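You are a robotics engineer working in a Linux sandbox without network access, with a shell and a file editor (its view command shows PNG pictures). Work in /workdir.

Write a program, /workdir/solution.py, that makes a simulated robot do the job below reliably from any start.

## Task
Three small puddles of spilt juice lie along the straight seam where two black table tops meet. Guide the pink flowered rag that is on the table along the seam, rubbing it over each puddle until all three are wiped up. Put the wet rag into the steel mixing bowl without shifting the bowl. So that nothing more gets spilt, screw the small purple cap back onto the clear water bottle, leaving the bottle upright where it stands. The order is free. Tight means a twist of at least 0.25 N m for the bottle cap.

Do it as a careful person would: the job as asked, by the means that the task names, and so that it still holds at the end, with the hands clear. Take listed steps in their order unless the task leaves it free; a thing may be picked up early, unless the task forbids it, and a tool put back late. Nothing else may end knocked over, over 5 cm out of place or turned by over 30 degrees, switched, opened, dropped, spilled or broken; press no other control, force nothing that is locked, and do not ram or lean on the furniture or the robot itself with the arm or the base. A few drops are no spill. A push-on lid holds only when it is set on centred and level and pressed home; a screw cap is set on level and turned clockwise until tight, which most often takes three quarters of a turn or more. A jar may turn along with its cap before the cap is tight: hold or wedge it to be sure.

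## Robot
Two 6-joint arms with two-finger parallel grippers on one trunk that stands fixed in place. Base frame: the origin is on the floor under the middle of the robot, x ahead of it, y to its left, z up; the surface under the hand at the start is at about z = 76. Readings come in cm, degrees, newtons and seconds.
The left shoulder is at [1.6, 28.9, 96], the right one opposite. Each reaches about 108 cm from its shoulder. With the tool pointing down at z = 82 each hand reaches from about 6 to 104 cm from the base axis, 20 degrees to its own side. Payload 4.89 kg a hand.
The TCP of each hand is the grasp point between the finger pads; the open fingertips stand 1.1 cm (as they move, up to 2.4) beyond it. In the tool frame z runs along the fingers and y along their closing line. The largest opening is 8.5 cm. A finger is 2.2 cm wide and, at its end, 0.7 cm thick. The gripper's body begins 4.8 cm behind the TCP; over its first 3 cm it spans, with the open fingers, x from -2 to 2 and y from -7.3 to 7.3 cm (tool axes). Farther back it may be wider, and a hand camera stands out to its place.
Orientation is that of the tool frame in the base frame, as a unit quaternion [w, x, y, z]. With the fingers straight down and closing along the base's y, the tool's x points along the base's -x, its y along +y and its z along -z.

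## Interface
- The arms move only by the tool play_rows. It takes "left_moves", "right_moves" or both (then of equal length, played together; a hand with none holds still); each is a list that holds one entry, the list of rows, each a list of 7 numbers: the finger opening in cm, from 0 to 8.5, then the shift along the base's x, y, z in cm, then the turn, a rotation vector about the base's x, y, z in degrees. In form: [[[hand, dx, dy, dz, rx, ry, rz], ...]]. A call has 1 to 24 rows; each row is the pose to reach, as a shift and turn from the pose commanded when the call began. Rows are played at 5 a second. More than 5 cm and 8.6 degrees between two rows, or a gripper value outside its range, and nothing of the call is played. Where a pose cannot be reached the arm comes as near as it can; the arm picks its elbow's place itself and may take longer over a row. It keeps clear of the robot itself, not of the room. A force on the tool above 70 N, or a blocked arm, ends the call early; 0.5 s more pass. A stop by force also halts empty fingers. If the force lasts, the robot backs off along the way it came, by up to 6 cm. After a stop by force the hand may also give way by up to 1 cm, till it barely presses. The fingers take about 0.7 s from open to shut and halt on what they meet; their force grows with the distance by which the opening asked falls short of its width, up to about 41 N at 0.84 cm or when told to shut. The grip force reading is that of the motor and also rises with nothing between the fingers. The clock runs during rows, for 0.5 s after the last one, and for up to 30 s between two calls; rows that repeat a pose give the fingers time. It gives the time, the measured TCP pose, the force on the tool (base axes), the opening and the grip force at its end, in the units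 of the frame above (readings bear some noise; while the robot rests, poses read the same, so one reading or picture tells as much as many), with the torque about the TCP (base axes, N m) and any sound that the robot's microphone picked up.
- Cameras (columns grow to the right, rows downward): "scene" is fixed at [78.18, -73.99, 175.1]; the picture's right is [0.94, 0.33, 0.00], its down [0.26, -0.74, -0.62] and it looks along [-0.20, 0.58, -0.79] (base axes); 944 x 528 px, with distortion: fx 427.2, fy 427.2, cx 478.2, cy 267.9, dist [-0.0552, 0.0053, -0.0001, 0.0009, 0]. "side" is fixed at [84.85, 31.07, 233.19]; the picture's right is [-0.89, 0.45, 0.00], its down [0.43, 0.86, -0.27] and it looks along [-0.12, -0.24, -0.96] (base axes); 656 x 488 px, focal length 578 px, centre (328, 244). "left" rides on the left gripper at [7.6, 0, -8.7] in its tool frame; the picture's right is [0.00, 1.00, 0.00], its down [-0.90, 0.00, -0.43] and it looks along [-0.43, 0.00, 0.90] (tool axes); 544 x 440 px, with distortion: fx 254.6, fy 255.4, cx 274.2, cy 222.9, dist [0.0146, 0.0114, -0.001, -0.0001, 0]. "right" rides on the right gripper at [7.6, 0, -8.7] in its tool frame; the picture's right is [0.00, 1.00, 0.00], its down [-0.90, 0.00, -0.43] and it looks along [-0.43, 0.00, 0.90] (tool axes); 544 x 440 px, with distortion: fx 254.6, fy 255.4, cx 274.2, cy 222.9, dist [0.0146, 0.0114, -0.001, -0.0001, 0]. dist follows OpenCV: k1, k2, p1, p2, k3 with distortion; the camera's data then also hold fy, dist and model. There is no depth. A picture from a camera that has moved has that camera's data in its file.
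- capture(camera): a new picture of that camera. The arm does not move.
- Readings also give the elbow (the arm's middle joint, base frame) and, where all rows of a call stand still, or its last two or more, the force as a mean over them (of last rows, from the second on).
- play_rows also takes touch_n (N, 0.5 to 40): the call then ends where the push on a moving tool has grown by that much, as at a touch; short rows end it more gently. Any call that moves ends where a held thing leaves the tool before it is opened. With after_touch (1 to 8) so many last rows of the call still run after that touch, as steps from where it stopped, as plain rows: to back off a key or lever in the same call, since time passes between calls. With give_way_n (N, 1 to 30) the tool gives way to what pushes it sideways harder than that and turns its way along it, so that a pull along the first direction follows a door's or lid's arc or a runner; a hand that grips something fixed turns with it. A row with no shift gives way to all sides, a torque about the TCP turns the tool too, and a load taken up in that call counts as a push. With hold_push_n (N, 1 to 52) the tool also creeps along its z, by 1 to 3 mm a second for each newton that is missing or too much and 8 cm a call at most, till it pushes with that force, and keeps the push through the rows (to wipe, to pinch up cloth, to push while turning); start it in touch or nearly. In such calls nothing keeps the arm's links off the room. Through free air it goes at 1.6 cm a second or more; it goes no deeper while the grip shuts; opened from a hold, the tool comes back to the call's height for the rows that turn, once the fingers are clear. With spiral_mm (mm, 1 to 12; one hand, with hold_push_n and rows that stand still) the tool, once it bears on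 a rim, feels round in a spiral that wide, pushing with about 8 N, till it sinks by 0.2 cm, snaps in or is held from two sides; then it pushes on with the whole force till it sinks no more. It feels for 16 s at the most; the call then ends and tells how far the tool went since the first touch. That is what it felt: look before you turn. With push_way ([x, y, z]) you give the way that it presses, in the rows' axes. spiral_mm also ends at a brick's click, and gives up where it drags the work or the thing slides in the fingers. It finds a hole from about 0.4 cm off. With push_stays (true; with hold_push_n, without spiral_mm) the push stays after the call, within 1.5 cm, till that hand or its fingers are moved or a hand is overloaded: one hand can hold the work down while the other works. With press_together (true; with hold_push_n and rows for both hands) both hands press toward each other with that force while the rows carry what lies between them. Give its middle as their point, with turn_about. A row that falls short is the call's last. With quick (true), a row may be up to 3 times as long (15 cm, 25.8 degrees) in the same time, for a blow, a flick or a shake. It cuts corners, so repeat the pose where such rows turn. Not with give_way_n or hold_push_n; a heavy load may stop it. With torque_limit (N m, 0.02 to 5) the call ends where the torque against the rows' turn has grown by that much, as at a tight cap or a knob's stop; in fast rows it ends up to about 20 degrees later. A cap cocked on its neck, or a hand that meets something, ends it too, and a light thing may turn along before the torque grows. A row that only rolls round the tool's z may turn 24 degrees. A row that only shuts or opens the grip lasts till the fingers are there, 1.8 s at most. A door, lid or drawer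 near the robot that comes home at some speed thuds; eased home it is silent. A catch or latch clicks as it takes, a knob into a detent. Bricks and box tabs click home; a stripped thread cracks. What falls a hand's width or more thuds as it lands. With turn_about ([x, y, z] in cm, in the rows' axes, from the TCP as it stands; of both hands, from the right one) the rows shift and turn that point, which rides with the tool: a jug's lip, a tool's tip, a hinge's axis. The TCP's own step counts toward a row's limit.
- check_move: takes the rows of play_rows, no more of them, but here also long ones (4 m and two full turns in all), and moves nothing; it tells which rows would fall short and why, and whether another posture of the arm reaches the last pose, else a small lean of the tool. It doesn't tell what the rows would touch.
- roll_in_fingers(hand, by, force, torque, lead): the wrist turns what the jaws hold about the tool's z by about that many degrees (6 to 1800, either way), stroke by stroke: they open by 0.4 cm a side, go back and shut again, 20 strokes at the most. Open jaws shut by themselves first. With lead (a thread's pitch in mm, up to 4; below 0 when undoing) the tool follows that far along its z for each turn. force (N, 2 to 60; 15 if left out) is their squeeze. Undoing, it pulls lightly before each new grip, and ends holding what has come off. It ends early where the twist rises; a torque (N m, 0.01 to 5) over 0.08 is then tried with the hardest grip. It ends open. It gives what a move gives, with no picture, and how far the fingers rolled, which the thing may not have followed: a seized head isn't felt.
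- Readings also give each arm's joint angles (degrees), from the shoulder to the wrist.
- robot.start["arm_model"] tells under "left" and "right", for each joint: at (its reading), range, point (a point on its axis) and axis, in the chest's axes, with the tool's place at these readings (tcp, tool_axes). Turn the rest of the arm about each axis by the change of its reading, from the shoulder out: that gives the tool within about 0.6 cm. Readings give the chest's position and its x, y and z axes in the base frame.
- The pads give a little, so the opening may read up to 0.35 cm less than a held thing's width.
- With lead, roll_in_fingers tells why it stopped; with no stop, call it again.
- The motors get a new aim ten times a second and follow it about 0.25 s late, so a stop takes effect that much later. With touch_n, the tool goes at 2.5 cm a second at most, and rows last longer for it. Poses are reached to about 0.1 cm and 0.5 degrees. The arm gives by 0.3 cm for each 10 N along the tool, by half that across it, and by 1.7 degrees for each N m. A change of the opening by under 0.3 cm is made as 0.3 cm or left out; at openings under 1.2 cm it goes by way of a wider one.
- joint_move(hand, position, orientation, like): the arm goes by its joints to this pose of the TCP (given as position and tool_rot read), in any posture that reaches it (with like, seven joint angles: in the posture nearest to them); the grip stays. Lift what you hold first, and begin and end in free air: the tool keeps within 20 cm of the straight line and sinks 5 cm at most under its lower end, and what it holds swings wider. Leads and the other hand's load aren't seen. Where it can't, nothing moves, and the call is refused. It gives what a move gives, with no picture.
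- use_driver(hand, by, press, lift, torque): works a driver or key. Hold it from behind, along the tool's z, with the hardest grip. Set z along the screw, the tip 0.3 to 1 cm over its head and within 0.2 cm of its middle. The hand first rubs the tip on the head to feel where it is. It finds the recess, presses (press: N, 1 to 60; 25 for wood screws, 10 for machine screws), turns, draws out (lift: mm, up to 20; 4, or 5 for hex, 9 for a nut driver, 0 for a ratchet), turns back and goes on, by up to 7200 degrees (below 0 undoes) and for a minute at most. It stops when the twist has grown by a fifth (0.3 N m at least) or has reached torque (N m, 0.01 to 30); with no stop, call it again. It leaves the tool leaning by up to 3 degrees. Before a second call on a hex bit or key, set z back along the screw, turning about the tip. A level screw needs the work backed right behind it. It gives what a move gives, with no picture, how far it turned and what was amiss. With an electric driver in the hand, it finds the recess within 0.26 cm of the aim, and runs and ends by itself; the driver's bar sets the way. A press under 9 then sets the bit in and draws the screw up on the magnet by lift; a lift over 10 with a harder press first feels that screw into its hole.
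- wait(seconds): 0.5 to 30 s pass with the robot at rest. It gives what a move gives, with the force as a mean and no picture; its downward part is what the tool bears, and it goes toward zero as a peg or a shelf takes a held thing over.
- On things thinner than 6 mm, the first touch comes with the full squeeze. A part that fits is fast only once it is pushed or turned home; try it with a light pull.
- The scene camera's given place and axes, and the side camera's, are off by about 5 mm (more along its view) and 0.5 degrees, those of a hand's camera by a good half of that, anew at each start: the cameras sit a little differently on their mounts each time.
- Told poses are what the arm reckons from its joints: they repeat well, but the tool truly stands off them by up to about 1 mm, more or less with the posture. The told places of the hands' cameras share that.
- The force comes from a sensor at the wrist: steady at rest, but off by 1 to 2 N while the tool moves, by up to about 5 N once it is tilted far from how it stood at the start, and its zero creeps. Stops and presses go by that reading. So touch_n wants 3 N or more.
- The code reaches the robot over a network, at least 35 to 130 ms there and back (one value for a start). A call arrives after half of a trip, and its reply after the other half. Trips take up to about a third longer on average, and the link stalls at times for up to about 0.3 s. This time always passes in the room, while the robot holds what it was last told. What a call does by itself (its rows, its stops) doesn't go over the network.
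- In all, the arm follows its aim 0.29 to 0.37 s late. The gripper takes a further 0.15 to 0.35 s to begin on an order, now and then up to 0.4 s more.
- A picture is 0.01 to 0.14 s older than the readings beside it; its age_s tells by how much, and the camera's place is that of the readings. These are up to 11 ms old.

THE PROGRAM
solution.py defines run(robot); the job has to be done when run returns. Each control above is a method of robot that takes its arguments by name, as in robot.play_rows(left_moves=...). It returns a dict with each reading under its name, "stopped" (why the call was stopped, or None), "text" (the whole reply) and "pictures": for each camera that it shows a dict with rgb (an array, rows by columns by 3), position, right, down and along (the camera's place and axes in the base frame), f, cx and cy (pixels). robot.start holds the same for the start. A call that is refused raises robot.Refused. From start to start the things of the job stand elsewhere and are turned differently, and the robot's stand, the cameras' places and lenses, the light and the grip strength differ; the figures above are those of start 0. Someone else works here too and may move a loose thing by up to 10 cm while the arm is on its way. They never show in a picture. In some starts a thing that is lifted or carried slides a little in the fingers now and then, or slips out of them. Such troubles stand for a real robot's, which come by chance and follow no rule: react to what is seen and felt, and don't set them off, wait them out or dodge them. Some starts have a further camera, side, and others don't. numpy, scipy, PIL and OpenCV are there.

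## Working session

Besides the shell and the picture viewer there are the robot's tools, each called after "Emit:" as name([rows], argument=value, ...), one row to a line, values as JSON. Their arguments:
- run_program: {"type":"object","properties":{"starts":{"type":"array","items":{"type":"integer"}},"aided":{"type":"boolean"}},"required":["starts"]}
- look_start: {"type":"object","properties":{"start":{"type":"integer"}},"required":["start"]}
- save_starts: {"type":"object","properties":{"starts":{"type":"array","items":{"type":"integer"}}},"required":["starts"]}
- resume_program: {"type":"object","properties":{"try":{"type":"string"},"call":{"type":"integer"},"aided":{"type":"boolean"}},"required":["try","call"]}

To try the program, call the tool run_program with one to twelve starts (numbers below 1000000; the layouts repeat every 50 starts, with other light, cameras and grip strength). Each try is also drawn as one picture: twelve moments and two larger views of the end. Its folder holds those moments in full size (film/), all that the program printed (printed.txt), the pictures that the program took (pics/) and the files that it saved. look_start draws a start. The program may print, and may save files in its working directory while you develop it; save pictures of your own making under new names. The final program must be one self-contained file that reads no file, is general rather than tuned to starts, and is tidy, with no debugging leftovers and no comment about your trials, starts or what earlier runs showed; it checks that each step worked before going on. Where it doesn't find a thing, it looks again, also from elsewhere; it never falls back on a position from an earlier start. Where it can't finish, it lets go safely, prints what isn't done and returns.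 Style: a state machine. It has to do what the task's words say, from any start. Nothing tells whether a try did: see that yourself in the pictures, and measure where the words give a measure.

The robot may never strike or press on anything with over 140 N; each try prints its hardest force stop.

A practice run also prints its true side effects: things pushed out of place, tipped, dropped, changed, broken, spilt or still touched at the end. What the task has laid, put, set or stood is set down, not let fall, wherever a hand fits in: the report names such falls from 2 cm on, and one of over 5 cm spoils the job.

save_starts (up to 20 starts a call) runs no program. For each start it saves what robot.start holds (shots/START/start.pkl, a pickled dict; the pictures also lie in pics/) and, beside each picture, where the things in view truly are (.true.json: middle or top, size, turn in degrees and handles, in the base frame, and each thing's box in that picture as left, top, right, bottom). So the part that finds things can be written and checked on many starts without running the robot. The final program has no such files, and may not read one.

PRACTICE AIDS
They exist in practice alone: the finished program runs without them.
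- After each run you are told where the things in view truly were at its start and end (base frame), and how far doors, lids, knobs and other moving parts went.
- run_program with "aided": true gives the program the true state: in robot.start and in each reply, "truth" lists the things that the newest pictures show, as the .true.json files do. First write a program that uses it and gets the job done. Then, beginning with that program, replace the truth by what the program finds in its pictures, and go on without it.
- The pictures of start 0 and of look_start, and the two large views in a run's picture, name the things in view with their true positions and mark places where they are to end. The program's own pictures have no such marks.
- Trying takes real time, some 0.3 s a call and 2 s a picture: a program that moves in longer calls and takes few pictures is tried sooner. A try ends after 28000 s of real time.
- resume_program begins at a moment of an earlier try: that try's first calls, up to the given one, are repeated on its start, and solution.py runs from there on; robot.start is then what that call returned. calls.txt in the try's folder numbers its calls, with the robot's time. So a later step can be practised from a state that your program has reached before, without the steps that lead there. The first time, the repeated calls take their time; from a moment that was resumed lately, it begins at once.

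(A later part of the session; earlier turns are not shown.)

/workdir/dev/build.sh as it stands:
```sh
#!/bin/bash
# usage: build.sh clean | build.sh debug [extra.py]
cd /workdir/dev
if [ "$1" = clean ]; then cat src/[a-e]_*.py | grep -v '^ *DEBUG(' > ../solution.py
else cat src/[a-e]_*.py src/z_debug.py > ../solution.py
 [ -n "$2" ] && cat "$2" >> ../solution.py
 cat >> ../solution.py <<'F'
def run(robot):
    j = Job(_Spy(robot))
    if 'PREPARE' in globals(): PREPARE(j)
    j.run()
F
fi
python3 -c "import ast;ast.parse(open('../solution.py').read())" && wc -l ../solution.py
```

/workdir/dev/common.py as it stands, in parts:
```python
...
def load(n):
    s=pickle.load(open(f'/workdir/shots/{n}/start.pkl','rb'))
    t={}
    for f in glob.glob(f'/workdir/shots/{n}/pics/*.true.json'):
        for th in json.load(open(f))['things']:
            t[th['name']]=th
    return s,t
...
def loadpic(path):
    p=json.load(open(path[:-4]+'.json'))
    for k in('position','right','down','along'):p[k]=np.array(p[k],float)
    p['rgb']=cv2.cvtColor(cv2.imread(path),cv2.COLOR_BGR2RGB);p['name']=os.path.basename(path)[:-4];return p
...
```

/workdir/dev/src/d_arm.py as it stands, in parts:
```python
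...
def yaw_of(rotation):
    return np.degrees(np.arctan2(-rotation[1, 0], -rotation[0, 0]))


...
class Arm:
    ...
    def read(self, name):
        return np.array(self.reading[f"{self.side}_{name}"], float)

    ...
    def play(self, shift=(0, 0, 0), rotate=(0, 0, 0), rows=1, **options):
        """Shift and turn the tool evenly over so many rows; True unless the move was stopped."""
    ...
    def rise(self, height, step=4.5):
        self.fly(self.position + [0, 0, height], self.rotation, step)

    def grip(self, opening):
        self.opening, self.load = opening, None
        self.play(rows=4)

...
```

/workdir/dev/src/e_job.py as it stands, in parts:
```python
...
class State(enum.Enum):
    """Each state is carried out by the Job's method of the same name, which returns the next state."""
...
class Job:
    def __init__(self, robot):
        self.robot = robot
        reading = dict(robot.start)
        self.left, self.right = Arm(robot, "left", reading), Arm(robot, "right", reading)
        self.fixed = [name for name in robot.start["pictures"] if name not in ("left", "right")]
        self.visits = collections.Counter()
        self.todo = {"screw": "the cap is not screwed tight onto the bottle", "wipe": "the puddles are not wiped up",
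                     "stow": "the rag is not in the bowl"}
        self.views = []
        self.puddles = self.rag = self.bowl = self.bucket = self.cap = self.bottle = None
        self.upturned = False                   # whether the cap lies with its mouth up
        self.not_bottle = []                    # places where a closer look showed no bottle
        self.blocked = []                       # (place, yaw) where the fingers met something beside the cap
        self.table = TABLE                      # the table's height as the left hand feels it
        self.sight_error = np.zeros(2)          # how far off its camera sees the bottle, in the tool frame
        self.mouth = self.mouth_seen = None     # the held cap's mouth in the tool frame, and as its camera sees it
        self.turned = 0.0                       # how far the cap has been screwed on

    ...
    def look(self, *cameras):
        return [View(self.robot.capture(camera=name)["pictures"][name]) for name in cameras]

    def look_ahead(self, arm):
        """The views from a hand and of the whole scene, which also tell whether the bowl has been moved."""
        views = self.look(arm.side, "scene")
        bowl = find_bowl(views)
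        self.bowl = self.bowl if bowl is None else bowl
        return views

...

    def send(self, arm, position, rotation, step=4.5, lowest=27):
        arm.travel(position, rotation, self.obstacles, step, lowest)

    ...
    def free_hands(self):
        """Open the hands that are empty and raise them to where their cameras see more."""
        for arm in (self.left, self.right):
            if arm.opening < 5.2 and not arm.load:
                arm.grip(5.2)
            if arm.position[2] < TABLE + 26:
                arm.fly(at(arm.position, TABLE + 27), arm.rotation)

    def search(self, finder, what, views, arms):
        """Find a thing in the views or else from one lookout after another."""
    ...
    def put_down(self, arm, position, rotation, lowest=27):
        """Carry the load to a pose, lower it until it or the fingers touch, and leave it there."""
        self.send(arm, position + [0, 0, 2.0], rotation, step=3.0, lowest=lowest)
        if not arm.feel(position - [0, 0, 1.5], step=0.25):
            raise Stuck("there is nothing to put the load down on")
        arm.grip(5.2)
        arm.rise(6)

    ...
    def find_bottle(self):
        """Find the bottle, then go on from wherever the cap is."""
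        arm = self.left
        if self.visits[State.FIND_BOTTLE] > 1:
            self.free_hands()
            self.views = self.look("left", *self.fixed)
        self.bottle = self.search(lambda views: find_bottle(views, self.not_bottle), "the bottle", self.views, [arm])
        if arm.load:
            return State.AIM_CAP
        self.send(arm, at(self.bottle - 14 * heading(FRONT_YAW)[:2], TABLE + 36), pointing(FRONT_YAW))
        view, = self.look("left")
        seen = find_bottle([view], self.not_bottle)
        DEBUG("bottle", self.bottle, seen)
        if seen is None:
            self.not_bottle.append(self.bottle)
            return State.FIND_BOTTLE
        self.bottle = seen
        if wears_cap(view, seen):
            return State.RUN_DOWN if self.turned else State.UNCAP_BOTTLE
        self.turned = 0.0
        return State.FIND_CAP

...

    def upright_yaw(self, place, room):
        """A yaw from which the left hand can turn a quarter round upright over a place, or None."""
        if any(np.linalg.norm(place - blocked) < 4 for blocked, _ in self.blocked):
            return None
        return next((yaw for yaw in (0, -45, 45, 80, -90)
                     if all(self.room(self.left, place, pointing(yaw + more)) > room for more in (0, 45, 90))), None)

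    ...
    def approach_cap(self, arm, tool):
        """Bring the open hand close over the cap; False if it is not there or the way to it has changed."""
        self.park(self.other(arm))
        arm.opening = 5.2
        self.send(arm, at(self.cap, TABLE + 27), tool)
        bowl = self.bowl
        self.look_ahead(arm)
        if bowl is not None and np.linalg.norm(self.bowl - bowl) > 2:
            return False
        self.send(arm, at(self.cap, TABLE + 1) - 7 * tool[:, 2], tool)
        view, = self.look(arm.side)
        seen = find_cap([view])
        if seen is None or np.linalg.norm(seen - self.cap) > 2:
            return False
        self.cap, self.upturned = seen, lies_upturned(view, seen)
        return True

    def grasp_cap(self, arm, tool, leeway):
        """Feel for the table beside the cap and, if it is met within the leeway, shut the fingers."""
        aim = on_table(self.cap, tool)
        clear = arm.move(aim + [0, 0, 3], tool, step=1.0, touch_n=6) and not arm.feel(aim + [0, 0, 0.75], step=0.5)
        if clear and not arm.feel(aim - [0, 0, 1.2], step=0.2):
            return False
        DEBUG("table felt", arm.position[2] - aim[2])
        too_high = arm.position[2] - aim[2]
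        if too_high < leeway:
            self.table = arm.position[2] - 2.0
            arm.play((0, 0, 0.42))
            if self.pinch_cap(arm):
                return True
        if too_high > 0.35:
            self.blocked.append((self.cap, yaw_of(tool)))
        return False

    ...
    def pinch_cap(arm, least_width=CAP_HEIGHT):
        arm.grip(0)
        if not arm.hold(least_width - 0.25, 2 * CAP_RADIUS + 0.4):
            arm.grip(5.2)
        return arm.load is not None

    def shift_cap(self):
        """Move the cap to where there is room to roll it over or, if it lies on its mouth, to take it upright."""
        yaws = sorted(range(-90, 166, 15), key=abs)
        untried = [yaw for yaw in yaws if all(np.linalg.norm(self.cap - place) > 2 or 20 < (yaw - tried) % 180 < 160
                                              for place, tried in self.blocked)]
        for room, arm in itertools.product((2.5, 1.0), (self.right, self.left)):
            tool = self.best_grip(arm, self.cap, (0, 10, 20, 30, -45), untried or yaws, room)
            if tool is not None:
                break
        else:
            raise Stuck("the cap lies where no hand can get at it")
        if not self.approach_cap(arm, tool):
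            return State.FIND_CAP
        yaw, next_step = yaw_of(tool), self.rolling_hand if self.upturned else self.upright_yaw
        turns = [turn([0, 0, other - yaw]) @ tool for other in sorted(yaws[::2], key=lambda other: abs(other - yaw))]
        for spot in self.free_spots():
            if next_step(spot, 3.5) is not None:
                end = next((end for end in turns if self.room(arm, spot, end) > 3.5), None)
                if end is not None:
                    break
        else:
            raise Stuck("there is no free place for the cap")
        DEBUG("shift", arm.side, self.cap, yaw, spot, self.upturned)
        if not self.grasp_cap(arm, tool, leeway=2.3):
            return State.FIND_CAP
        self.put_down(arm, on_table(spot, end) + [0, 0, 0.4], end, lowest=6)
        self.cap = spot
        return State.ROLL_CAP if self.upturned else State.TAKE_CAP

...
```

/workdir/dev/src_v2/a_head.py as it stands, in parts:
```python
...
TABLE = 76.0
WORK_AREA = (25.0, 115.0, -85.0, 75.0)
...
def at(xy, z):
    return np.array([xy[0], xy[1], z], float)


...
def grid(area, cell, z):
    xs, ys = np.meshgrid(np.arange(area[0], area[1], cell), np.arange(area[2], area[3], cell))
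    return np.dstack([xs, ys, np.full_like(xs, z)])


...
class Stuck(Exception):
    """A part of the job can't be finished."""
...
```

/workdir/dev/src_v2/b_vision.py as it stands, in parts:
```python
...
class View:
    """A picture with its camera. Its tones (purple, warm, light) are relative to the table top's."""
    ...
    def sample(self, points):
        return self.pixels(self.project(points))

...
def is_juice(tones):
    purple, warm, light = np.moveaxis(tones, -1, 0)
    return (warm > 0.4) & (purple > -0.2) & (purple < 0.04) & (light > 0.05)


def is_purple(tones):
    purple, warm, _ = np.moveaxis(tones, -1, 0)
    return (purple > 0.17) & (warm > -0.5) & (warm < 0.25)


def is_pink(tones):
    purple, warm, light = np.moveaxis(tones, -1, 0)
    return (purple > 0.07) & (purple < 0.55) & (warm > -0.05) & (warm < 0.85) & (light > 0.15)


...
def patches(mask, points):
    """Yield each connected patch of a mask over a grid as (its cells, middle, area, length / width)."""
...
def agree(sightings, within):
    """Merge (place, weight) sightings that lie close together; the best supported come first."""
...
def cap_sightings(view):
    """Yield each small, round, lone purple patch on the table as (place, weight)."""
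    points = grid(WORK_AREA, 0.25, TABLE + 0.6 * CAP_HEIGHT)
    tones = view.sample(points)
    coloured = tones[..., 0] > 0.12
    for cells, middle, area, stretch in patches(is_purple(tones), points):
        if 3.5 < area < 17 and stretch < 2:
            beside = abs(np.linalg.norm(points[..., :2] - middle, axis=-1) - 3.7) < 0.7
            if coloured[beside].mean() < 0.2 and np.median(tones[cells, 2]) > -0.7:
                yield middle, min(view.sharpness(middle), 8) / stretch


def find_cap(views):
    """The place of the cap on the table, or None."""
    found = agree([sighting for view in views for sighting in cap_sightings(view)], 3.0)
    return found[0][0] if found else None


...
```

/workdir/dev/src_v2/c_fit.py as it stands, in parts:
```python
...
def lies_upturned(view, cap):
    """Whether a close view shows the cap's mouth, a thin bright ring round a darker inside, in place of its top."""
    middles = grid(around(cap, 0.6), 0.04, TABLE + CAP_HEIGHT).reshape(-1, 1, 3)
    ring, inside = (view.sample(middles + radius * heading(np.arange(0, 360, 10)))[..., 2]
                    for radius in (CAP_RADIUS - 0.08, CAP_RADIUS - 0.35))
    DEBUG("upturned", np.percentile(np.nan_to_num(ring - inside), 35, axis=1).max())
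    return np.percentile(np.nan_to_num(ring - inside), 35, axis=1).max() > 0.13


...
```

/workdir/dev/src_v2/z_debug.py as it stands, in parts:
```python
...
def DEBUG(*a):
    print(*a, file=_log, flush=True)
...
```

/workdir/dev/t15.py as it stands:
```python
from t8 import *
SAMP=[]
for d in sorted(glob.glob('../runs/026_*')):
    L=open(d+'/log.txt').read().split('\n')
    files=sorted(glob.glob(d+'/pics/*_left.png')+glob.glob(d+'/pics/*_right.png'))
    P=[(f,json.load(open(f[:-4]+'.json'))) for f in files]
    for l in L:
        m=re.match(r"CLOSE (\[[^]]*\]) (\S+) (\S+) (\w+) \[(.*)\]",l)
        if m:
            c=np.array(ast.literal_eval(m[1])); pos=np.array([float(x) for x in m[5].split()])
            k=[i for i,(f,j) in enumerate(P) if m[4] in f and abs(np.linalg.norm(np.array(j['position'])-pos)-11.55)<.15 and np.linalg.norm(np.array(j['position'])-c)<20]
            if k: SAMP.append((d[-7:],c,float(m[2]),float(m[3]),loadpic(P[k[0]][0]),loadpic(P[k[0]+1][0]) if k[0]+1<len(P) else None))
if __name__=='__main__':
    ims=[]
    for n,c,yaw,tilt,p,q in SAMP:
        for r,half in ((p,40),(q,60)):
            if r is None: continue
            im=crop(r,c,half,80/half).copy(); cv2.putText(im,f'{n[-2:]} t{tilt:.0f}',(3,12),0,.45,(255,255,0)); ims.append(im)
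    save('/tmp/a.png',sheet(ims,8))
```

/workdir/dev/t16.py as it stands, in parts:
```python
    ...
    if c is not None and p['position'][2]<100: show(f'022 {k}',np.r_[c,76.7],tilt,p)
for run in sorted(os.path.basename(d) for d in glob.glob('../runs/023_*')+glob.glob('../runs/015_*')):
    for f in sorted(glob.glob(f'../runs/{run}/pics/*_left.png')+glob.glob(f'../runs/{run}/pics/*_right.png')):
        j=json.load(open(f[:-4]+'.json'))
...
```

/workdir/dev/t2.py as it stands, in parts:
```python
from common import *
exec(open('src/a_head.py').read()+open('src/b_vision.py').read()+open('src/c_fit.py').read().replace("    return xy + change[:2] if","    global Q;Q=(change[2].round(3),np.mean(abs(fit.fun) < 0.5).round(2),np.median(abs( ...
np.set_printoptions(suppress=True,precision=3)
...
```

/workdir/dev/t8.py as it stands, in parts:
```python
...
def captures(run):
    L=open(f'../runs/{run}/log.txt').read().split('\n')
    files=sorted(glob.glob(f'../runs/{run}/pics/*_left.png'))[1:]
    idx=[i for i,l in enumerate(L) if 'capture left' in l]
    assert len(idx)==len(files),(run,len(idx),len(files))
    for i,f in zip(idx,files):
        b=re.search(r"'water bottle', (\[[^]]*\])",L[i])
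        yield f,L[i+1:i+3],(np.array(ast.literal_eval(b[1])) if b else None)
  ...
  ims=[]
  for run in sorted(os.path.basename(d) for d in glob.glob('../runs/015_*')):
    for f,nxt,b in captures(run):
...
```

View /tmp/a.png

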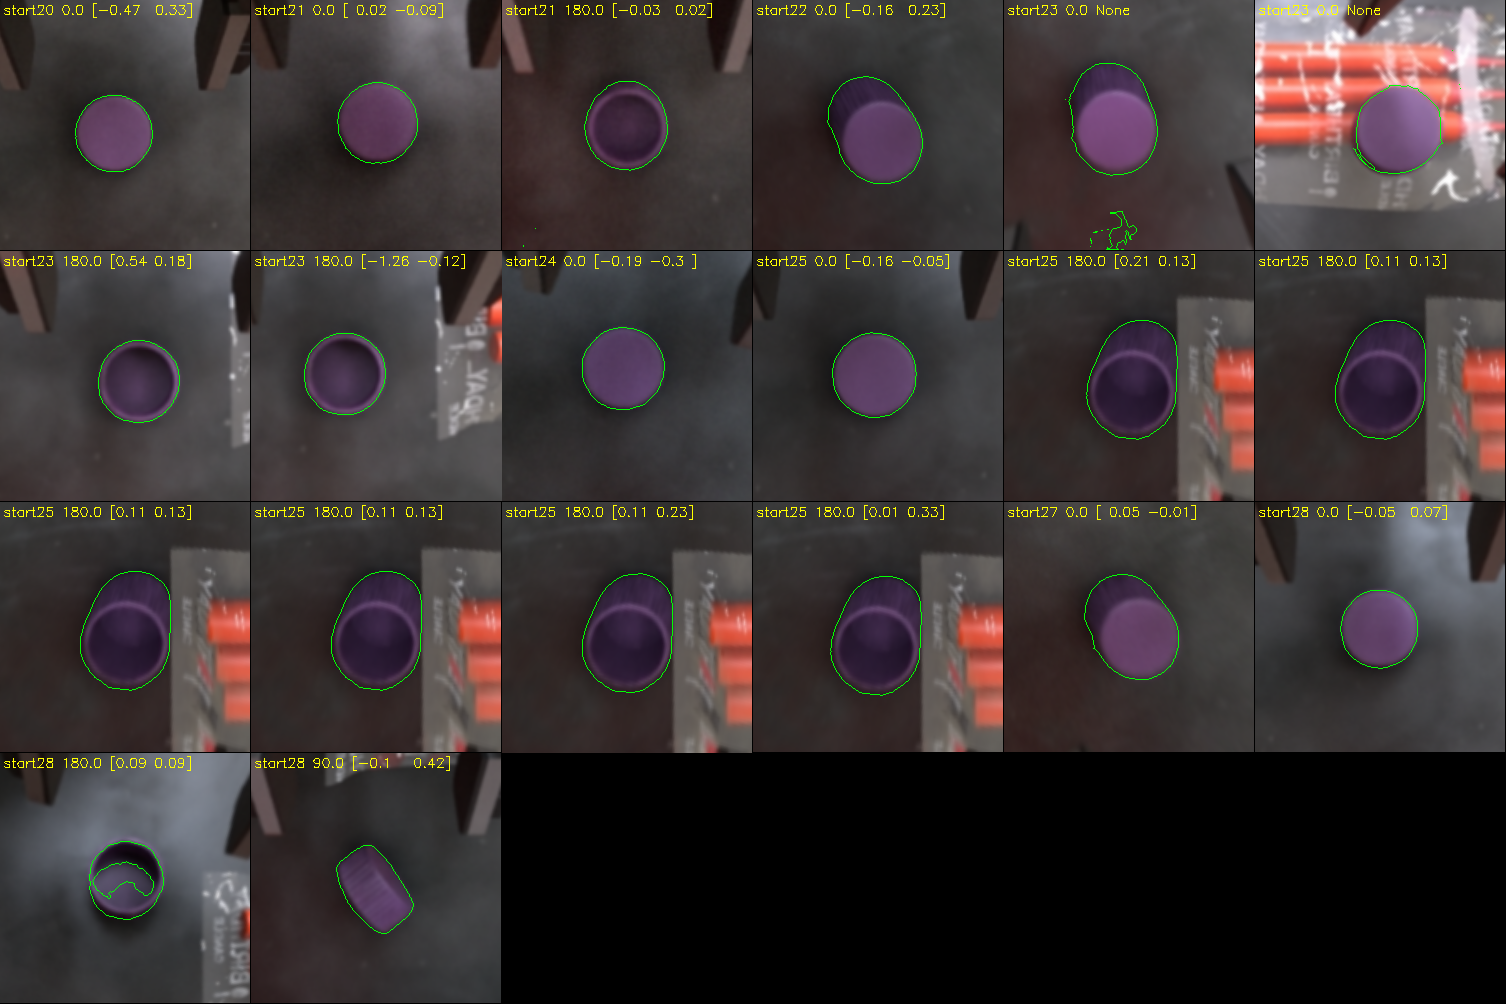

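```bash
cd /workdir/dev; python3 - <<'P'
def sub(path, old, new, count=1):
    s=open(path).read()
    assert s.count(old)==count, (path, old, s.count(old))
    open(path,'w').write(s.replace(old,new))
b='src/b_vision.py'
sub(b,'''    coloured = tones[..., 0] > 0.12
    for cells, middle, area, stretch in patches(is_purple(tones), points):
        if 3.5 < area < 17 and stretch < 2:
''','''    coloured = (tones[..., 0] > 0.12) & ((tones[..., 1] < 0.1) | is_pink(tones))
    for cells, middle, area, stretch in patches(is_purple(tones), points):
        if 3.5 < area < 17 and stretch < 2.2:
''')
sub('src/c_fit.py','max() > 0.13','max() > 0.17')
P
cat > t20.py <<'P'
from t15 import *
for n,c,yaw,tilt,p,q in SAMP:
    seen=find_cap([View(p)]); print(n,tilt,None if seen is None else (seen-c[:2]).round(2),end='; ')
print()
print(find_cap([View(loadpic('../runs/015_start38/pics/047_left.png'))]))
for n in range(50):
    s,t=load(n)
    out=[]
    for k,p in s['pictures'].items():
        out.append((k,[(tuple(a.round().astype(int).tolist()),round(float(w),1)) for a,w in cap_sightings(View(p))]))
    c=t.get('bottle cap',{}).get('centre')
    base=agree([(np.array(a,float),w) for k,l in out for a,w in l],3)
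    if len(base)!=1: print(n,c,out)
P
python3 t20.py
```

```text
start20 0.0 [-0.47  0.33]; start21 0.0 [ 0.02 -0.09]; start21 180.0 [-0.03  0.02]; start22 0.0 [-0.16  0.23]; start23 0.0 [-0.66 -0.24]; start23 0.0 [0.72 0.17]; start23 180.0 [0.54 0.18]; start23 180.0 [-1.26 -0.12]; start24 0.0 [-0.19 -0.3 ]; start25 0.0 [-0.16 -0.05]; start25 180.0 [0.21 0.13]; start25 180.0 [0.11 0.13]; start25 180.0 [0.11 0.13]; start25 180.0 [0.11 0.13]; start25 180.0 [0.11 0.23]; start25 180.0 [0.01 0.33]; start27 0.0 [ 0.05 -0.01]; start28 0.0 [-0.05  0.07]; start28 180.0 [0.09 0.09]; start28 90.0 [-0.1   0.42]; 
None
0 None [('scene', [((57, 19), 2.3)]), ('right', []), ('left', [((57, 16), 4.0)]), ('side', [((57, 16), 3.3)])]
2 [57.0, 22.0, 76.7] [('scene', [((57, 24), 2.4), ((88, 53), 1.3)]), ('right', [((57, 22), 2.6)]), ('left', [((57, 23), 4.3)]), ('side', [((56, 22), 3.6)])]
5 None [('scene', [((100, -50), 2.6), ((57, 22), 2.3)]), ('right', []), ('left', [((102, -12), 2.6), ((57, 22), 4.2)]), ('side', [((58, 22), 3.6)])]
7 None [('scene', [((57, 28), 2.2)]), ('right', [((57, 28), 2.8), ((96, 56), 1.1)]), ('left', [((57, 27), 4.3)]), ('side', [((57, 27), 3.2)])]
9 [62.0, 27.0, 76.7] [('scene', [((63, 25), 2.7)]), ('right', []), ('left', [((63, 28), 4.7)]), ('side', [((62, 27), 2.6)])]
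10 None [('scene', [((63, 18), 2.5)]), ('right', [((62, 17), 2.8)]), ('left', [((93, -36), 1.6), ((62, 17), 4.0)]), ('side', [((62, 16), 2.4)])]
12 [62.0, 22.0, 76.7] [('scene', [((106, -51), 2.1), ((62, 22), 2.8)]), ('right', [((62, 23), 1.6)]), ('left', [((62, 22), 4.6)]), ('side', [((62, 22), 3.2)])]
13 None [('scene', [((61, 23), 2.3), ((91, 51), 1.3)]), ('right', [((62, 22), 2.4)]), ('left', [((63, 23), 3.7)]), ('side', [((62, 22), 3.7)])]
15 [62.0, 22.0, 76.7] [('scene', [((106, -50), 2.4), ((90, 50), 1.5)]), ('right', []), ('left', [((62, 22), 4.7)]), ('side', [((63, 21), 3.4)])]
18 [57.0, 27.0, 76.7] [('scene', [((59, 27), 3.6)]), ('right', [((57, 27), 2.8), ((94, 54), 1.3)]), ('left', [((57, 27), 4.8)]), ('side', [((57, 26), 3.4)])]
19 [57.0, 27.0, 76.7] [('scene', [((58, 27), 2.6), ((71, 73), 1.5)]), ('right', []), ('left', [((57, 27), 4.7)]), ('side', [((57, 27), 3.5)])]
23 [52.0, 22.0, 76.7] [('scene', [((95, -51), 2.0), ((51, 23), 2.6)]), ('right', [((52, 21), 2.7)]), ('left', [((51, 22), 4.7)]), ('side', [((52, 22), 2.9)])]
24 [57.0, 17.0, 76.7] [('scene', [((56, 19), 2.2)]), ('right', [((57, 17), 2.8), ((94, 44), 1.1)]), ('left', [((57, 17), 5.2)]), ('side', [((58, 16), 3.5)])]
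32 [57.0, 22.0, 76.7] [('scene', [((56, 21), 3.5)]), ('right', [((57, 22), 2.9), ((94, 49), 1.3)]), ('left', [((57, 22), 4.6)]), ('side', [((58, 23), 3.0)])]
36 [57.0, 17.0, 76.7] [('scene', [((56, 18), 2.4), ((68, 72), 1.4)]), ('right', [((57, 17), 2.6)]), ('left', [((57, 17), 5.2)]), ('side', [((57, 16), 3.6)])]
37 [62.0, 22.0, 76.7] [('scene', [((92, 56), 1.6)]), ('right', [((62, 22), 2.8)]), ('left', [((62, 22), 4.9)]), ('side', [((62, 23), 2.5)])]
38 None [('scene', [((57, 23), 2.2), ((86, 51), 1.5)]), ('right', [((57, 28), 2.9)]), ('left', [((57, 27), 4.4)]), ('side', [((56, 26), 2.2)])]
39 [57.0, 27.0, 76.7] [('scene', [((57, 29), 2.2), ((84, 58), 1.5)]), ('right', []), ('left', [((102, -7), 2.9), ((57, 27), 4.9)]), ('side', [((57, 27), 2.6)])]
45 None [('scene', [((57, 23), 2.3), ((87, 51), 1.3)]), ('right', [((57, 22), 2.9)]), ('left', [((57, 22), 4.0)]), ('side', [((57, 23), 2.4)])]
47 [57.0, 27.0, 76.7] [('scene', [((56, 25), 2.7)]), ('right', [((57, 27), 2.6), ((95, 55), 1.1)]), ('left', [((57, 27), 5.2)]), ('side', [((56, 27), 3.5)])]
```

View /workdir/runs/015_start38/pics/047_left.png

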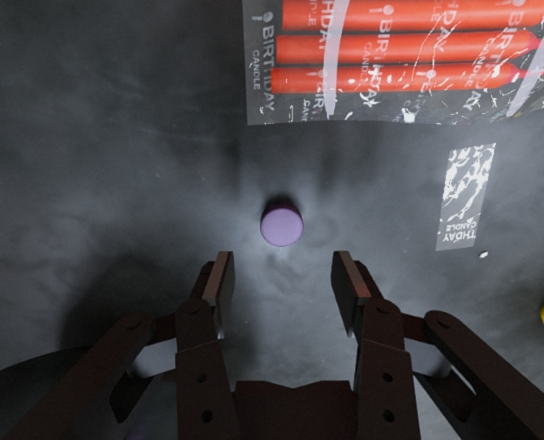

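```bash
cd /workdir/dev; cat > t21.py <<'P'
from t8 import *
v=View(loadpic('../runs/015_start38/pics/047_left.png'))
for (x,y) in ((281,228),(281,207),(275,235),(290,235),(281,260),(250,228),(310,228)):
    print(x,y,v.rgb[y,x].round(),v.tones[y,x].round(2))
pts=grid(WORK_AREA,0.25,TABLE+.84); t=v.sample(pts)
for cells,m,a,s in patches(is_purple(t),pts): print(m,a,s)
# all hand views: distribution of purple tone on cap
rows=[]
for d in sorted(glob.glob('../runs/023_*')+glob.glob('../runs/015_*')+glob.glob('../runs/026_*')):
    for f in sorted(glob.glob(d+'/pics/*_left.png')+glob.glob(d+'/pics/*_right.png')):
        j=json.load(open(f[:-4]+'.json'))
        if 88<j['position'][2]<96:
            v=View(loadpic(f)); t=v.sample(pts)
            r=[(round(a,1),np.percentile(t[c][:,0],[10,50]).round(2).tolist(),round(float(np.median(t[c][:,2])),2)) for c,m,a,s in patches((t[...,0]>0.09)&(t[...,1]<.25)&(t[...,1]>-.5),pts) if 3<a<25 and np.linalg.norm(m-j['position'][:2])<16]
            print(f[8:],r)
P
python3 t21.py | cut -c1-200
```

```text
281 228 [151. 141. 183.] [ 0.16 -0.06  0.6 ]
281 207 [45. 27. 49.] [ 0.45  0.05 -0.65]
275 235 [155. 146. 188.] [ 0.15 -0.06  0.63]
290 235 [156. 146. 189.] [ 0.15 -0.06  0.64]
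281 260 [125. 135. 147.] [ 0.   -0.03  0.46]
250 228 [125. 136. 150.] [ 0.01 -0.05  0.47]
310 228 [109. 119. 131.] [ 0.01 -0.04  0.34]
[69.40816327 15.91326531] 3.0625 1.5278158175072145
015_start0/pics/019_right.png [(np.float64(9.7), [0.16, 0.28], 0.41)]
015_start0/pics/042_left.png [(np.float64(10.1), [0.2, 0.27], 0.25)]
015_start11/pics/019_right.png [(np.float64(10.0), [0.19, 0.27], 0.2)]
015_start11/pics/041_left.png [(np.float64(9.8), [0.15, 0.18], 0.51)]
015_start12/pics/018_right.png [(np.float64(9.6), [0.17, 0.26], 0.49)]
015_start12/pics/040_left.png [(np.float64(8.7), [0.18, 0.23], 0.15)]
015_start15/pics/019_right.png [(np.float64(9.9), [0.15, 0.24], 0.37), (np.float64(6.6), [0.09, 0.1], -0.43)]
015_start15/pics/041_left.png [(np.float64(11.1), [0.18, 0.28], 0.09)]
015_start18/pics/027_right.png [(np.float64(9.6), [0.18, 0.31], 0.25)]
015_start18/pics/049_left.png [(np.float64(9.8), [0.22, 0.36], 0.51)]
015_start26/pics/019_right.png [(np.float64(9.9), [0.15, 0.25], 0.37), (np.float64(7.2), [0.09, 0.1], -0.39)]
015_start26/pics/042_left.png [(np.float64(9.8), [0.19, 0.28], 0.13)]
015_start3/pics/018_right.png [(np.float64(9.8), [0.2, 0.28], 0.34)]
015_start3/pics/040_left.png [(np.float64(9.4), [0.15, 0.2], 0.5)]
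015_start31/pics/019_right.png [(np.float64(9.2), [0.18, 0.24], 0.46), (np.float64(3.1), [0.09, 0.11], -0.53)]
015_start31/pics/041_left.png [(np.float64(9.1), [0.17, 0.22], 0.46)]
015_start31/pics/070_right.png [(np.float64(9.3), [0.17, 0.24], 0.45)]
015_start31/pics/092_left.png [(np.float64(8.9), [0.17, 0.22], 0.48)]
015_start38/pics/025_right.png [(np.float64(9.9), [0.19, 0.34], 0.37), (np.float64(4.6), [0.09, 0.1], -0.32), (np.float64(6.1), [0.1, 0.12], -0.36)]
015_start38/pics/047_left.png [(np.float64(8.6), [0.15, 0.16], 0.55)]
015_start38/pics/063_left.png [(np.float64(8.9), [0.18, 0.26], 0.18)]
015_start49/pics/053_right.png [(np.float64(9.0), [0.18, 0.23], 0.42)]
015_start49/pics/075_left.png [(np.float64(9.1), [0.21, 0.26], 0.17)]
015_start6/pics/019_right.png [(np.float64(9.9), [0.2, 0.24], 0.37), (np.float64(6.6), [0.09, 0.1], -0.41)]
015_start6/pics/041_left.png [(np.float64(10.1), [0.18, 0.28], 0.1)]
015_start8/pics/019_right.png [(np.float64(9.8), [0.18, 0.28], 0.31)]
015_start8/pics/041_left.png [(np.float64(9.7), [0.21, 0.29], 0.2)]
023_start10/pics/019_right.png [(np.float64(9.2), [0.19, 0.27], 0.29)]
023_start10/pics/042_left.png [(np.float64(9.3), [0.19, 0.29], 0.29)]
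023_start13/pics/019_right.png [(np.float64(10.4), [0.18, 0.27], 0.15)]
023_start13/pics/042_left.png [(np.float64(9.9), [0.19, 0.28], 0.2)]
023_start14/pics/019_right.png [(np.float64(9.5), [0.19, 0.27], 0.15)]
023_start14/pics/041_left.png [(np.float64(11.1), [0.18, 0.27], 0.13)]
023_start15/pics/019_right.png [(np.float64(9.8), [0.17, 0.24], 0.37), (np.float64(6.8), [0.09, 0.1], -0.42)]
023_start15/pics/042_left.png [(np.float64(10.9), [0.21, 0.28], 0.04)]
023_start17/pics/019_right.png [(np.float64(10.0), [0.21, 0.27], 0.15)]
023_start17/pics/041_left.png [(np.float64(9.4), [0.16, 0.23], 0.45)]
023_start19/pics/018_right.png [(np.float64(10.1), [0.2, 0.26], 0.34)]
023_start19/pics/041_left.png [(np.float64(10.1), [0.2, 0.28], 0.14)]
023_start31/pics/019_right.png [(np.float64(9.2), [0.18, 0.24], 0.46)]
023_start31/pics/042_left.png [(np.float64(8.9), [0.17, 0.22], 0.49)]
023_start4/pics/018_right.png [(np.float64(9.6), [0.19, 0.26], 0.38)]
023_start4/pics/041_left.png [(np.float64(8.9), [0.19, 0.24], 0.44)]
023_start49/pics/026_right.png [(np.float64(8.9), [0.18, 0.23], 0.42)]
023_start49/pics/049_left.png [(np.float64(9.2), [0.18, 0.25], 0.17)]
023_start5/pics/018_right.png [(np.float64(9.3), [0.19, 0.27], 0.33)]
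023_start5/pics/041_left.png [(np.float64(9.4), [0.18, 0.28], 0.31)]
023_start7/pics/019_right.png [(np.float64(9.7), [0.2, 0.27], 0.36)]
023_start7/pics/042_left.png [(np.float64(9.7), [0.16, 0.22], 0.53)]
023_start9/pics/019_right.png [(np.float64(10.6), [0.15, 0.37], 0.28)]
023_start9/pics/042_left.png [(np.float64(10.5), [0.24, 0.36], 0.53)]
026_start20/pics/022_left.png [(np.float64(8.2), [0.19, 0.35], 0.36)]
026_start20/pics/028_left.png [(np.float64(8.1), [0.17, 0.33], -0.22)]
026_start21/pics/022_left.png [(np.float64(9.1), [0.19, 0.35], 0.21), (np.float64(18.7), [0.09, 0.11], -0.31)]
026_start21/pics/028_left.png [(np.float64(9.1), [0.14, 0.4], -0.42), (np.float64(8.6), [0.09, 0.11], -0.26)]
026_start21/pics/041_left.png []
026_start21/pics/047_left.png []
026_start22/pics/022_left.png []
026_start23/pics/022_left.png []
026_start23/pics/041_left.png [(np.float64(9.9), [0.29, 0.32], 0.18)]
026_start23/pics/047_left.png [(np.float64(11.8), [0.18, 0.22], -0.12)]
026_start23/pics/060_left.png [(np.float64(9.3), [0.19, 0.29], -0.09)]
026_start23/pics/066_left.png [(np.float64(9.4), [0.19, 0.27], -0.76)]
026_start23/pics/079_left.png [(np.float64(9.1), [0.23, 0.29], -0.09)]
026_start23/pics/085_left.png [(np.float64(8.4), [0.15, 0.29], -0.76)]
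026_start24/pics/022_left.png [(np.float64(9.6), [0.17, 0.36], 0.25), (np.float64(22.1), [0.09, 0.11], -0.18)]
026_start24/pics/028_left.png [(np.float64(9.4), [0.17, 0.37], -0.46), (np.float64(24.5), [0.09, 0.11], -0.15)]
026_start25/pics/022_left.png [(np.float64(9.8), [0.21, 0.35], 0.41)]
026_start25/pics/028_left.png [(np.float64(10.4), [0.15, 0.35], -0.31)]
026_start25/pics/043_left.png []
026_start25/pics/059_left.png []
026_start25/pics/074_left.png []
026_start25/pics/090_left.png []
026_start25/pics/105_left.png []
026_start25/pics/121_left.png [(np.float64(9.5), [0.19, 0.3], -0.25)]
026_start25/pics/127_left.png [(np.float64(3.9), [0.13, 0.26], -0.47)]
026_start27/pics/022_left.png []
026_start28/pics/022_left.png [(np.float64(8.5), [0.19, 0.35], 0.24), (np.float64(19.9), [0.09, 0.1], -0.22)]
026_start28/pics/028_left.png [(np.float64(8.6), [0.16, 0.4], -0.52), (np.float64(10.2), [0.09, 0.1], -0.23)]
026_start28/pics/044_left.png [(np.float64(8.5), [0.14, 0.19], -0.02)]
026_start28/pics/050_left.png [(np.float64(8.2), [0.1, 0.22], -0.89)]
026_start28/pics/063_left.png [(np.float64(3.7), [0.09, 0.1], -0.37)]
026_start28/pics/069_left.png [(np.float64(6.2), [0.12, 0.26], -0.43), (np.float64(21.6), [0.09, 0.11], -0.18)]
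```

```bash
cd /workdir/dev; python3 - <<'P'
def sub(path, old, new, count=1):
    s=open(path).read()
    assert s.count(old)==count, (path, old, s.count(old))
    open(path,'w').write(s.replace(old,new))
b='src/b_vision.py'
sub(b,'''    purple, warm, _ = np.moveaxis(tones, -1, 0)
    return (purple > 0.17) & (warm > -0.5) & (warm < 0.25)
''','''    purple, warm, light = np.moveaxis(tones, -1, 0)
    glare = np.clip(light / 0.6, 0, 1)
    return (purple > 0.17 - 0.07 * glare) & (warm > -0.5) & (warm < 0.25)
''')
sub(b,'''def find_cap(views):
    """The place of the cap on the table, or None."""
    found = agree([sighting for view in views for sighting in cap_sightings(view)], 3.0)
    return found[0][0] if found else None
''','''def find_caps(views):
    """The places on the table where the cap may lie, the likeliest first."""
    return [place for place, _ in agree([sighting for view in views for sighting in cap_sightings(view)], 3.0)]
''')
e='src/e_job.py'
sub(e,'''        self.not_bottle = []                    # places where a closer look showed no bottle
''','''        self.not_bottle, self.not_cap = [], []  # places where a closer look showed no such thing
''')
sub(e,'''        self.free_hands()
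        self.views = self.look("left", "right", *self.fixed)
        self.cap = self.search(find_cap, "the cap", self.views, [self.left, self.right])
''','''        def likeliest(views):
            self.views = views
            return next((place for place in find_caps(views)
                         if all(np.linalg.norm(place - wrong) > 2 for wrong in self.not_cap)), None)

        self.free_hands()
        self.cap = self.search(likeliest, "the cap", self.look("left", "right", *self.fixed), [self.left, self.right])
''')
sub(e,'''        self.look_ahead(arm)
        if bowl is not None and np.linalg.norm(self.bowl - bowl) > 2:
            return False
        self.send(arm, at(self.cap, TABLE + 1) - 7 * tool[:, 2], tool)
        view, = self.look(arm.side)
        seen = find_cap([view])
        if seen is None or np.linalg.norm(seen - self.cap) > 2:
            return False
        self.cap, self.upturned = seen, lies_upturned(view, seen)
        return True
''','''        if not self.sight_cap(self.look_ahead(arm)[0], 3.5):
            self.not_cap.append(self.cap)
            return False
        if np.linalg.norm(self.bowl - bowl) > 2:
            return False
        self.send(arm, at(self.cap, TABLE + 1) - 7 * tool[:, 2], tool)
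        view, = self.look(arm.side)
        seen = self.sight_cap(view, 2.0)
        self.upturned = seen and lies_upturned(view, self.cap)
        return seen

    def sight_cap(self, view, within):
        """Correct the cap's place from a view; False if that doesn't show it within such a distance."""
        near = [place for place in find_caps([view]) if np.linalg.norm(place - self.cap) < within]
        DEBUG("cap seen", self.cap, near)
        self.cap = near[0] if near else self.cap
        return bool(near)
''')
P
cat > t20.py <<'P'
from t15 import *
for n,c,yaw,tilt,p,q in SAMP:
    print(n,tilt,[(s-c[:2]).round(2) for s in find_caps([View(p)])],end='; ')
print()
print(find_caps([View(loadpic('../runs/015_start38/pics/047_left.png'))]))
for n in range(50):
    s,t=load(n)
    out=[]
    for k,p in s['pictures'].items():
        out.append((k,[(tuple(a.round().astype(int).tolist()),round(float(w),1)) for a,w in cap_sightings(View(p))]))
    c=t.get('bottle cap',{}).get('centre')
    base=agree([(np.array(a,float),w) for k,l in out for a,w in l],3)
    if len(base)!=1: print(n,[(a.round().tolist(),round(w,1)) for a,w in base])
P
python3 t20.py
```

```text
start20 0.0 [array([-0.46,  0.34])]; start21 0.0 [array([ 0.02, -0.1 ])]; start21 180.0 [array([-0.02,  0.01])]; start22 0.0 [array([-0.15,  0.24])]; start23 0.0 [array([-0.66, -0.24])]; start23 0.0 [array([0.72, 0.17])]; start23 180.0 [array([0.56, 0.2 ])]; start23 180.0 [array([-1.24, -0.1 ])]; start24 0.0 [array([-0.19, -0.3 ])]; start25 0.0 [array([-0.16, -0.05])]; start25 180.0 [array([0.21, 0.13])]; start25 180.0 [array([0.11, 0.13])]; start25 180.0 [array([0.11, 0.13])]; start25 180.0 [array([0.11, 0.13])]; start25 180.0 [array([0.11, 0.23])]; start25 180.0 [array([0.01, 0.33])]; start27 0.0 [array([ 0.06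, -0.  ])]; start28 0.0 [array([-0.03,  0.05])]; start28 180.0 [array([0.04, 0.01])]; start28 90.0 [array([-0.1 ,  0.42])]; 
[array([69.40076336, 15.05534351])]
0 [([57.0, 16.0], 7.4), ([57.0, 19.0], 2.3)]
2 [([57.0, 23.0], 13.1), ([101.0, -12.0], 2.9), ([88.0, 53.0], 1.4)]
4 [([57.0, 22.0], 13.2), ([102.0, -13.0], 2.8)]
5 [([57.0, 22.0], 10.1), ([102.0, -12.0], 2.9), ([100.0, -50.0], 2.5), ([83.0, 51.0], 1.7)]
7 [([57.0, 27.0], 12.6), ([103.0, -7.0], 2.7), ([85.0, 57.0], 1.4), ([96.0, 56.0], 1.2)]
9 [([63.0, 28.0], 7.3), ([63.0, 25.0], 2.7)]
10 [([62.0, 17.0], 11.7), ([106.0, -16.0], 2.6), ([93.0, -36.0], 1.8)]
13 [([62.0, 22.0], 12.1), ([92.0, 51.0], 1.4)]
15 [([62.0, 22.0], 8.0), ([90.0, 51.0], 1.7)]
16 [([57.0, 22.0], 12.9), ([102.0, -12.0], 3.0), ([87.0, 50.0], 1.3)]
17 [([62.0, 22.0], 13.0), ([107.0, -12.0], 2.6)]
18 [([57.0, 27.0], 14.5), ([101.0, -8.0], 2.7)]
19 [([57.0, 27.0], 10.7), ([71.0, 74.0], 1.5)]
20 [([52.0, 17.0], 10.2), ([95.0, -17.0], 2.9), ([81.0, 45.0], 1.4)]
23 [([51.0, 22.0], 12.9), ([96.0, -13.0], 2.9), ([95.0, -50.0], 2.0)]
24 [([57.0, 17.0], 13.7), ([94.0, 44.0], 1.2)]
32 [([57.0, 22.0], 14.0), ([101.0, -12.0], 3.0)]
34 [([62.0, 17.0], 15.1), ([106.0, -18.0], 3.0)]
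36 [([57.0, 17.0], 13.7), ([68.0, 72.0], 1.4)]
38 [([57.0, 27.0], 9.5), ([57.0, 23.0], 2.3), ([86.0, 52.0], 1.7)]
39 [([57.0, 27.0], 9.7), ([102.0, -7.0], 3.0), ([114.0, -47.0], 1.5)]
40 [([62.0, 26.0], 14.4), ([106.0, -7.0], 2.7)]
45 [([57.0, 22.0], 11.7), ([87.0, 51.0], 1.4)]
47 [([57.0, 27.0], 14.1), ([95.0, 55.0], 1.1)]
```

```bash
cd /workdir/dev; python3 - <<'P'
def sub(path, old, new, count=1):
    s=open(path).read()
    assert s.count(old)==count, (path, old, s.count(old))
    open(path,'w').write(s.replace(old,new))
e='src/e_job.py'
sub(e,'''        self.not_bottle, self.not_cap = [], []  # places where a closer look showed no such thing
        self.blocked = []                       # (place, yaw) where the fingers met something beside the cap
''','''        self.not_bottle, self.not_cap = [], []  # places that are not worth another look
        self.blocked = []                       # (place, yaw) where a hand didn't get at the cap
''')
sub(e,'''        if not self.sight_cap(self.look_ahead(arm)[0], 3.5):
            self.not_cap.append(self.cap)
            return False
''','''        if not self.sight_cap(self.look_ahead(arm)[0], 3.5):
            if self.yaws_tried(self.cap):
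                self.not_cap.append(self.cap)
            self.blocked.append((self.cap, yaw_of(tool)))
            return False
''')
sub(e,'''    def upright_yaw(self, place, room):
        """A yaw from which the left hand can turn a quarter round upright over a place, or None."""
        if any(np.linalg.norm(place - blocked) < 4 for blocked, _ in self.blocked):
            return None
''','''    def yaws_tried(self, place):
        return [yaw for blocked, yaw in self.blocked if np.linalg.norm(place - blocked) < 3]

    def upright_yaw(self, place, room):
        """A yaw from which the left hand can turn a quarter round upright over a place, or None."""
        if self.yaws_tried(place):
            return None
''')
sub(e,'''        untried = [yaw for yaw in yaws if all(np.linalg.norm(self.cap - place) > 2 or 20 < (yaw - tried) % 180 < 160
                                              for place, tried in self.blocked)]
''','''        untried = [yaw for yaw in yaws if all(20 < (yaw - tried) % 180 < 160 for tried in self.yaws_tried(self.cap))]
''')
sub(e,'''            raise Stuck("the cap lies where no hand can get at it")
''','''            print("Something like the cap lies where no hand can get at it.")
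            self.not_cap.append(self.cap)
            return State.FIND_CAP
''')
sub(e,'''            if self.pinch_cap(arm):
                return True
''','''            if self.pinch_cap(arm):
                self.not_cap.clear()
                return True
''')
P
cat > t22.py <<'P'
from t8 import *
for n in (2,4,5,7,10,16,20,34):
    s,t=load(n)
    for k,p in s['pictures'].items():
        v=View(p); pts=grid(WORK_AREA,.25,TABLE+.84); tones=v.sample(pts)
        S=[m for m,w in cap_sightings(v)]
        for cells,m,a,st in patches(is_purple(tones),pts):
            if any(np.allclose(m,q) for q in S): print(n,k,m.round(),round(a,1),round(st,2),np.median(tones[cells],0).round(2))
P
python3 t22.py
```

```text
2 scene [57. 24.] 16.1 1.34 [ 0.31 -0.08  0.19]
2 scene [88. 53.] 15.8 1.91 [ 0.22 -0.01  0.32]
2 right [101. -12.] 3.9 1.1 [0.19 0.22 0.52]
2 right [57. 22.] 13.6 1.37 [ 0.38 -0.1   0.13]
2 left [57. 23.] 8.7 1.01 [ 0.29 -0.11  0.3 ]
2 side [56. 22.] 10.1 1.07 [ 0.31 -0.08  0.38]
4 scene [56. 21.] 13.2 1.35 [ 0.35 -0.09  0.29]
4 right [102. -13.] 4.8 1.12 [0.18 0.22 0.58]
4 right [57. 21.] 13.8 1.35 [ 0.38 -0.09  0.23]
4 left [57. 22.] 8.8 1.03 [ 0.31 -0.11  0.28]
4 side [56. 23.] 10.4 1.04 [ 0.29 -0.05  0.35]
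5 scene [100. -50.] 6.6 2.17 [ 0.32 -0.04  0.57]
5 scene [57. 22.] 15.6 1.59 [ 0.33 -0.09  0.21]
5 scene [83. 51.] 16.8 1.98 [ 0.24 -0.02  0.34]
5 left [102. -12.] 5.9 1.03 [0.19 0.2  0.57]
5 left [57. 22.] 9.9 1.06 [ 0.33 -0.11  0.26]
5 side [58. 22.] 9.0 1.03 [ 0.27 -0.05  0.37]
7 scene [57. 28.] 16.6 1.55 [ 0.32 -0.08  0.14]
7 scene [85. 57.] 16.1 2.1 [0.22 0.01 0.28]
7 right [103.  -7.] 3.6 1.09 [0.16 0.22 0.48]
7 right [57. 28.] 13.3 1.26 [ 0.37 -0.1   0.17]
7 right [96. 56.] 16.4 2.01 [ 0.32 -0.04  0.09]
7 left [57. 27.] 9.2 1.01 [ 0.3  -0.1   0.26]
7 side [57. 27.] 10.1 1.03 [ 0.3  -0.05  0.33]
10 scene [63. 18.] 14.4 1.28 [ 0.34 -0.07  0.14]
10 right [62. 17.] 13.6 1.28 [ 0.37 -0.09  0.09]
10 left [ 93. -36.] 6.8 1.56 [0.22 0.22 0.68]
10 left [106. -16.] 5.4 1.09 [0.17 0.2  0.67]
10 left [62. 17.] 9.6 1.08 [ 0.31 -0.11  0.37]
10 side [62. 16.] 9.4 1.05 [ 0.26 -0.06  0.34]
16 scene [57. 23.] 15.9 1.34 [ 0.32 -0.08  0.14]
16 scene [87. 50.] 13.1 2.11 [ 0.2  -0.    0.32]
16 right [102. -12.] 6.6 1.07 [0.17 0.19 0.68]
16 right [57. 22.] 13.1 1.29 [ 0.38 -0.09  0.24]
16 left [57. 22.] 9.4 1.03 [ 0.31 -0.1   0.36]
16 side [57. 22.] 11.3 1.04 [ 0.3  -0.06  0.29]
20 scene [52. 17.] 15.6 1.46 [ 0.33 -0.09  0.19]
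20 scene [81. 45.] 13.6 2.15 [ 0.22 -0.01  0.31]
20 left [ 95. -17.] 4.6 1.1 [0.15 0.13 0.69]
20 left [52. 17.] 9.1 1.08 [ 0.32 -0.11  0.35]
20 side [52. 17.] 9.1 1.02 [ 0.29 -0.05  0.34]
34 scene [63. 17.] 11.4 1.21 [ 0.36 -0.09  0.34]
34 right [106. -18.] 4.0 1.03 [0.17 0.21 0.51]
34 right [62. 16.] 13.2 1.3 [ 0.38 -0.09  0.15]
34 left [62. 17.] 8.8 1.08 [ 0.29 -0.11  0.33]
34 side [62. 18.] 8.9 1.04 [ 0.28 -0.05  0.41]
```

```bash
cd /workdir/dev; python3 - <<'P'
def sub(path, old, new, count=1):
    s=open(path).read()
    assert s.count(old)==count, (path, old, s.count(old))
    open(path,'w').write(s.replace(old,new))
b='src/b_vision.py'
sub(b,'''        if 3.5 < area < 17 and stretch < 2.2:
            beside = abs(np.linalg.norm(points[..., :2] - middle, axis=-1) - 3.7) < 0.7
            if coloured[beside].mean() < 0.2 and np.median(tones[cells, 2]) > -0.7:
''','''        _, warm, light = np.median(tones[cells], 0)
        if 3.5 < area < 20 and stretch < 2.2 and warm < 0.08 and light > -0.8:
            beside = abs(np.linalg.norm(points[..., :2] - middle, axis=-1) - 3.7) < 0.7
            if coloured[beside].mean() < 0.2:
''')
P
python3 t20.py | tail -n +3
cat > x_drop.py <<'P'
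Job.find_rag = lambda self: State.DONE
_aim = Job.aim_cap
def _aim2(self):
    if self.visits[State.AIM_CAP] <= DROPS:
        arm = self.left
        rng = np.random.default_rng(int(self.bowl[0] * 1000) + self.visits[State.AIM_CAP])
        arm.rise(rng.uniform(4, 16))
        arm.opening = 3.8; arm.load = None
        arm.play(rows=3); arm.grip(0)
        DEBUG('FORCED DROP from', arm.position)
        raise Slipped
    DEBUG('===== would aim'); self.left.rise(22); self.look('left'); self.put_down(self.left, self.left.load.position, self.left.load.rotation); self.left.rise(15); self.look('left')
    return State.DONE
Job.aim_cap = _aim2
DROPS = 3
P
./build.sh debug x_drop.py
```

```text
0 [([57.0, 16.0], 7.4), ([57.0, 19.0], 2.3)]
2 [([57.0, 23.0], 13.1), ([88.0, 53.0], 1.4)]
5 [([57.0, 22.0], 10.1), ([100.0, -50.0], 2.5), ([83.0, 51.0], 1.7)]
7 [([57.0, 27.0], 12.6), ([85.0, 57.0], 1.4), ([96.0, 56.0], 1.2)]
9 [([63.0, 28.0], 7.3), ([63.0, 25.0], 2.7)]
13 [([62.0, 22.0], 12.1), ([92.0, 51.0], 1.4)]
15 [([62.0, 22.0], 8.0), ([90.0, 51.0], 1.7)]
16 [([57.0, 22.0], 12.9), ([87.0, 50.0], 1.3)]
18 [([57.0, 27.0], 14.5), ([94.0, 54.0], 1.3)]
20 [([52.0, 17.0], 10.2), ([81.0, 45.0], 1.4)]
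23 [([51.0, 22.0], 12.9), ([95.0, -50.0], 2.0)]
24 [([57.0, 17.0], 13.7), ([94.0, 44.0], 1.2)]
29 [([57.0, 27.0], 14.2), ([95.0, 54.0], 1.3)]
32 [([57.0, 22.0], 14.0), ([94.0, 49.0], 1.3)]
36 [([57.0, 17.0], 13.7), ([81.0, 46.0], 1.8), ([68.0, 72.0], 1.4)]
37 [([62.0, 22.0], 10.2), ([92.0, 56.0], 1.8), ([101.0, 50.0], 1.3)]
38 [([57.0, 27.0], 9.5), ([57.0, 23.0], 2.3), ([86.0, 52.0], 1.7)]
39 [([57.0, 27.0], 9.7), ([84.0, 58.0], 1.7), ([114.0, -47.0], 1.5)]
45 [([57.0, 22.0], 11.7), ([87.0, 51.0], 1.4)]
47 [([57.0, 27.0], 14.1), ([95.0, 55.0], 1.1)]
1379 ../solution.py
```

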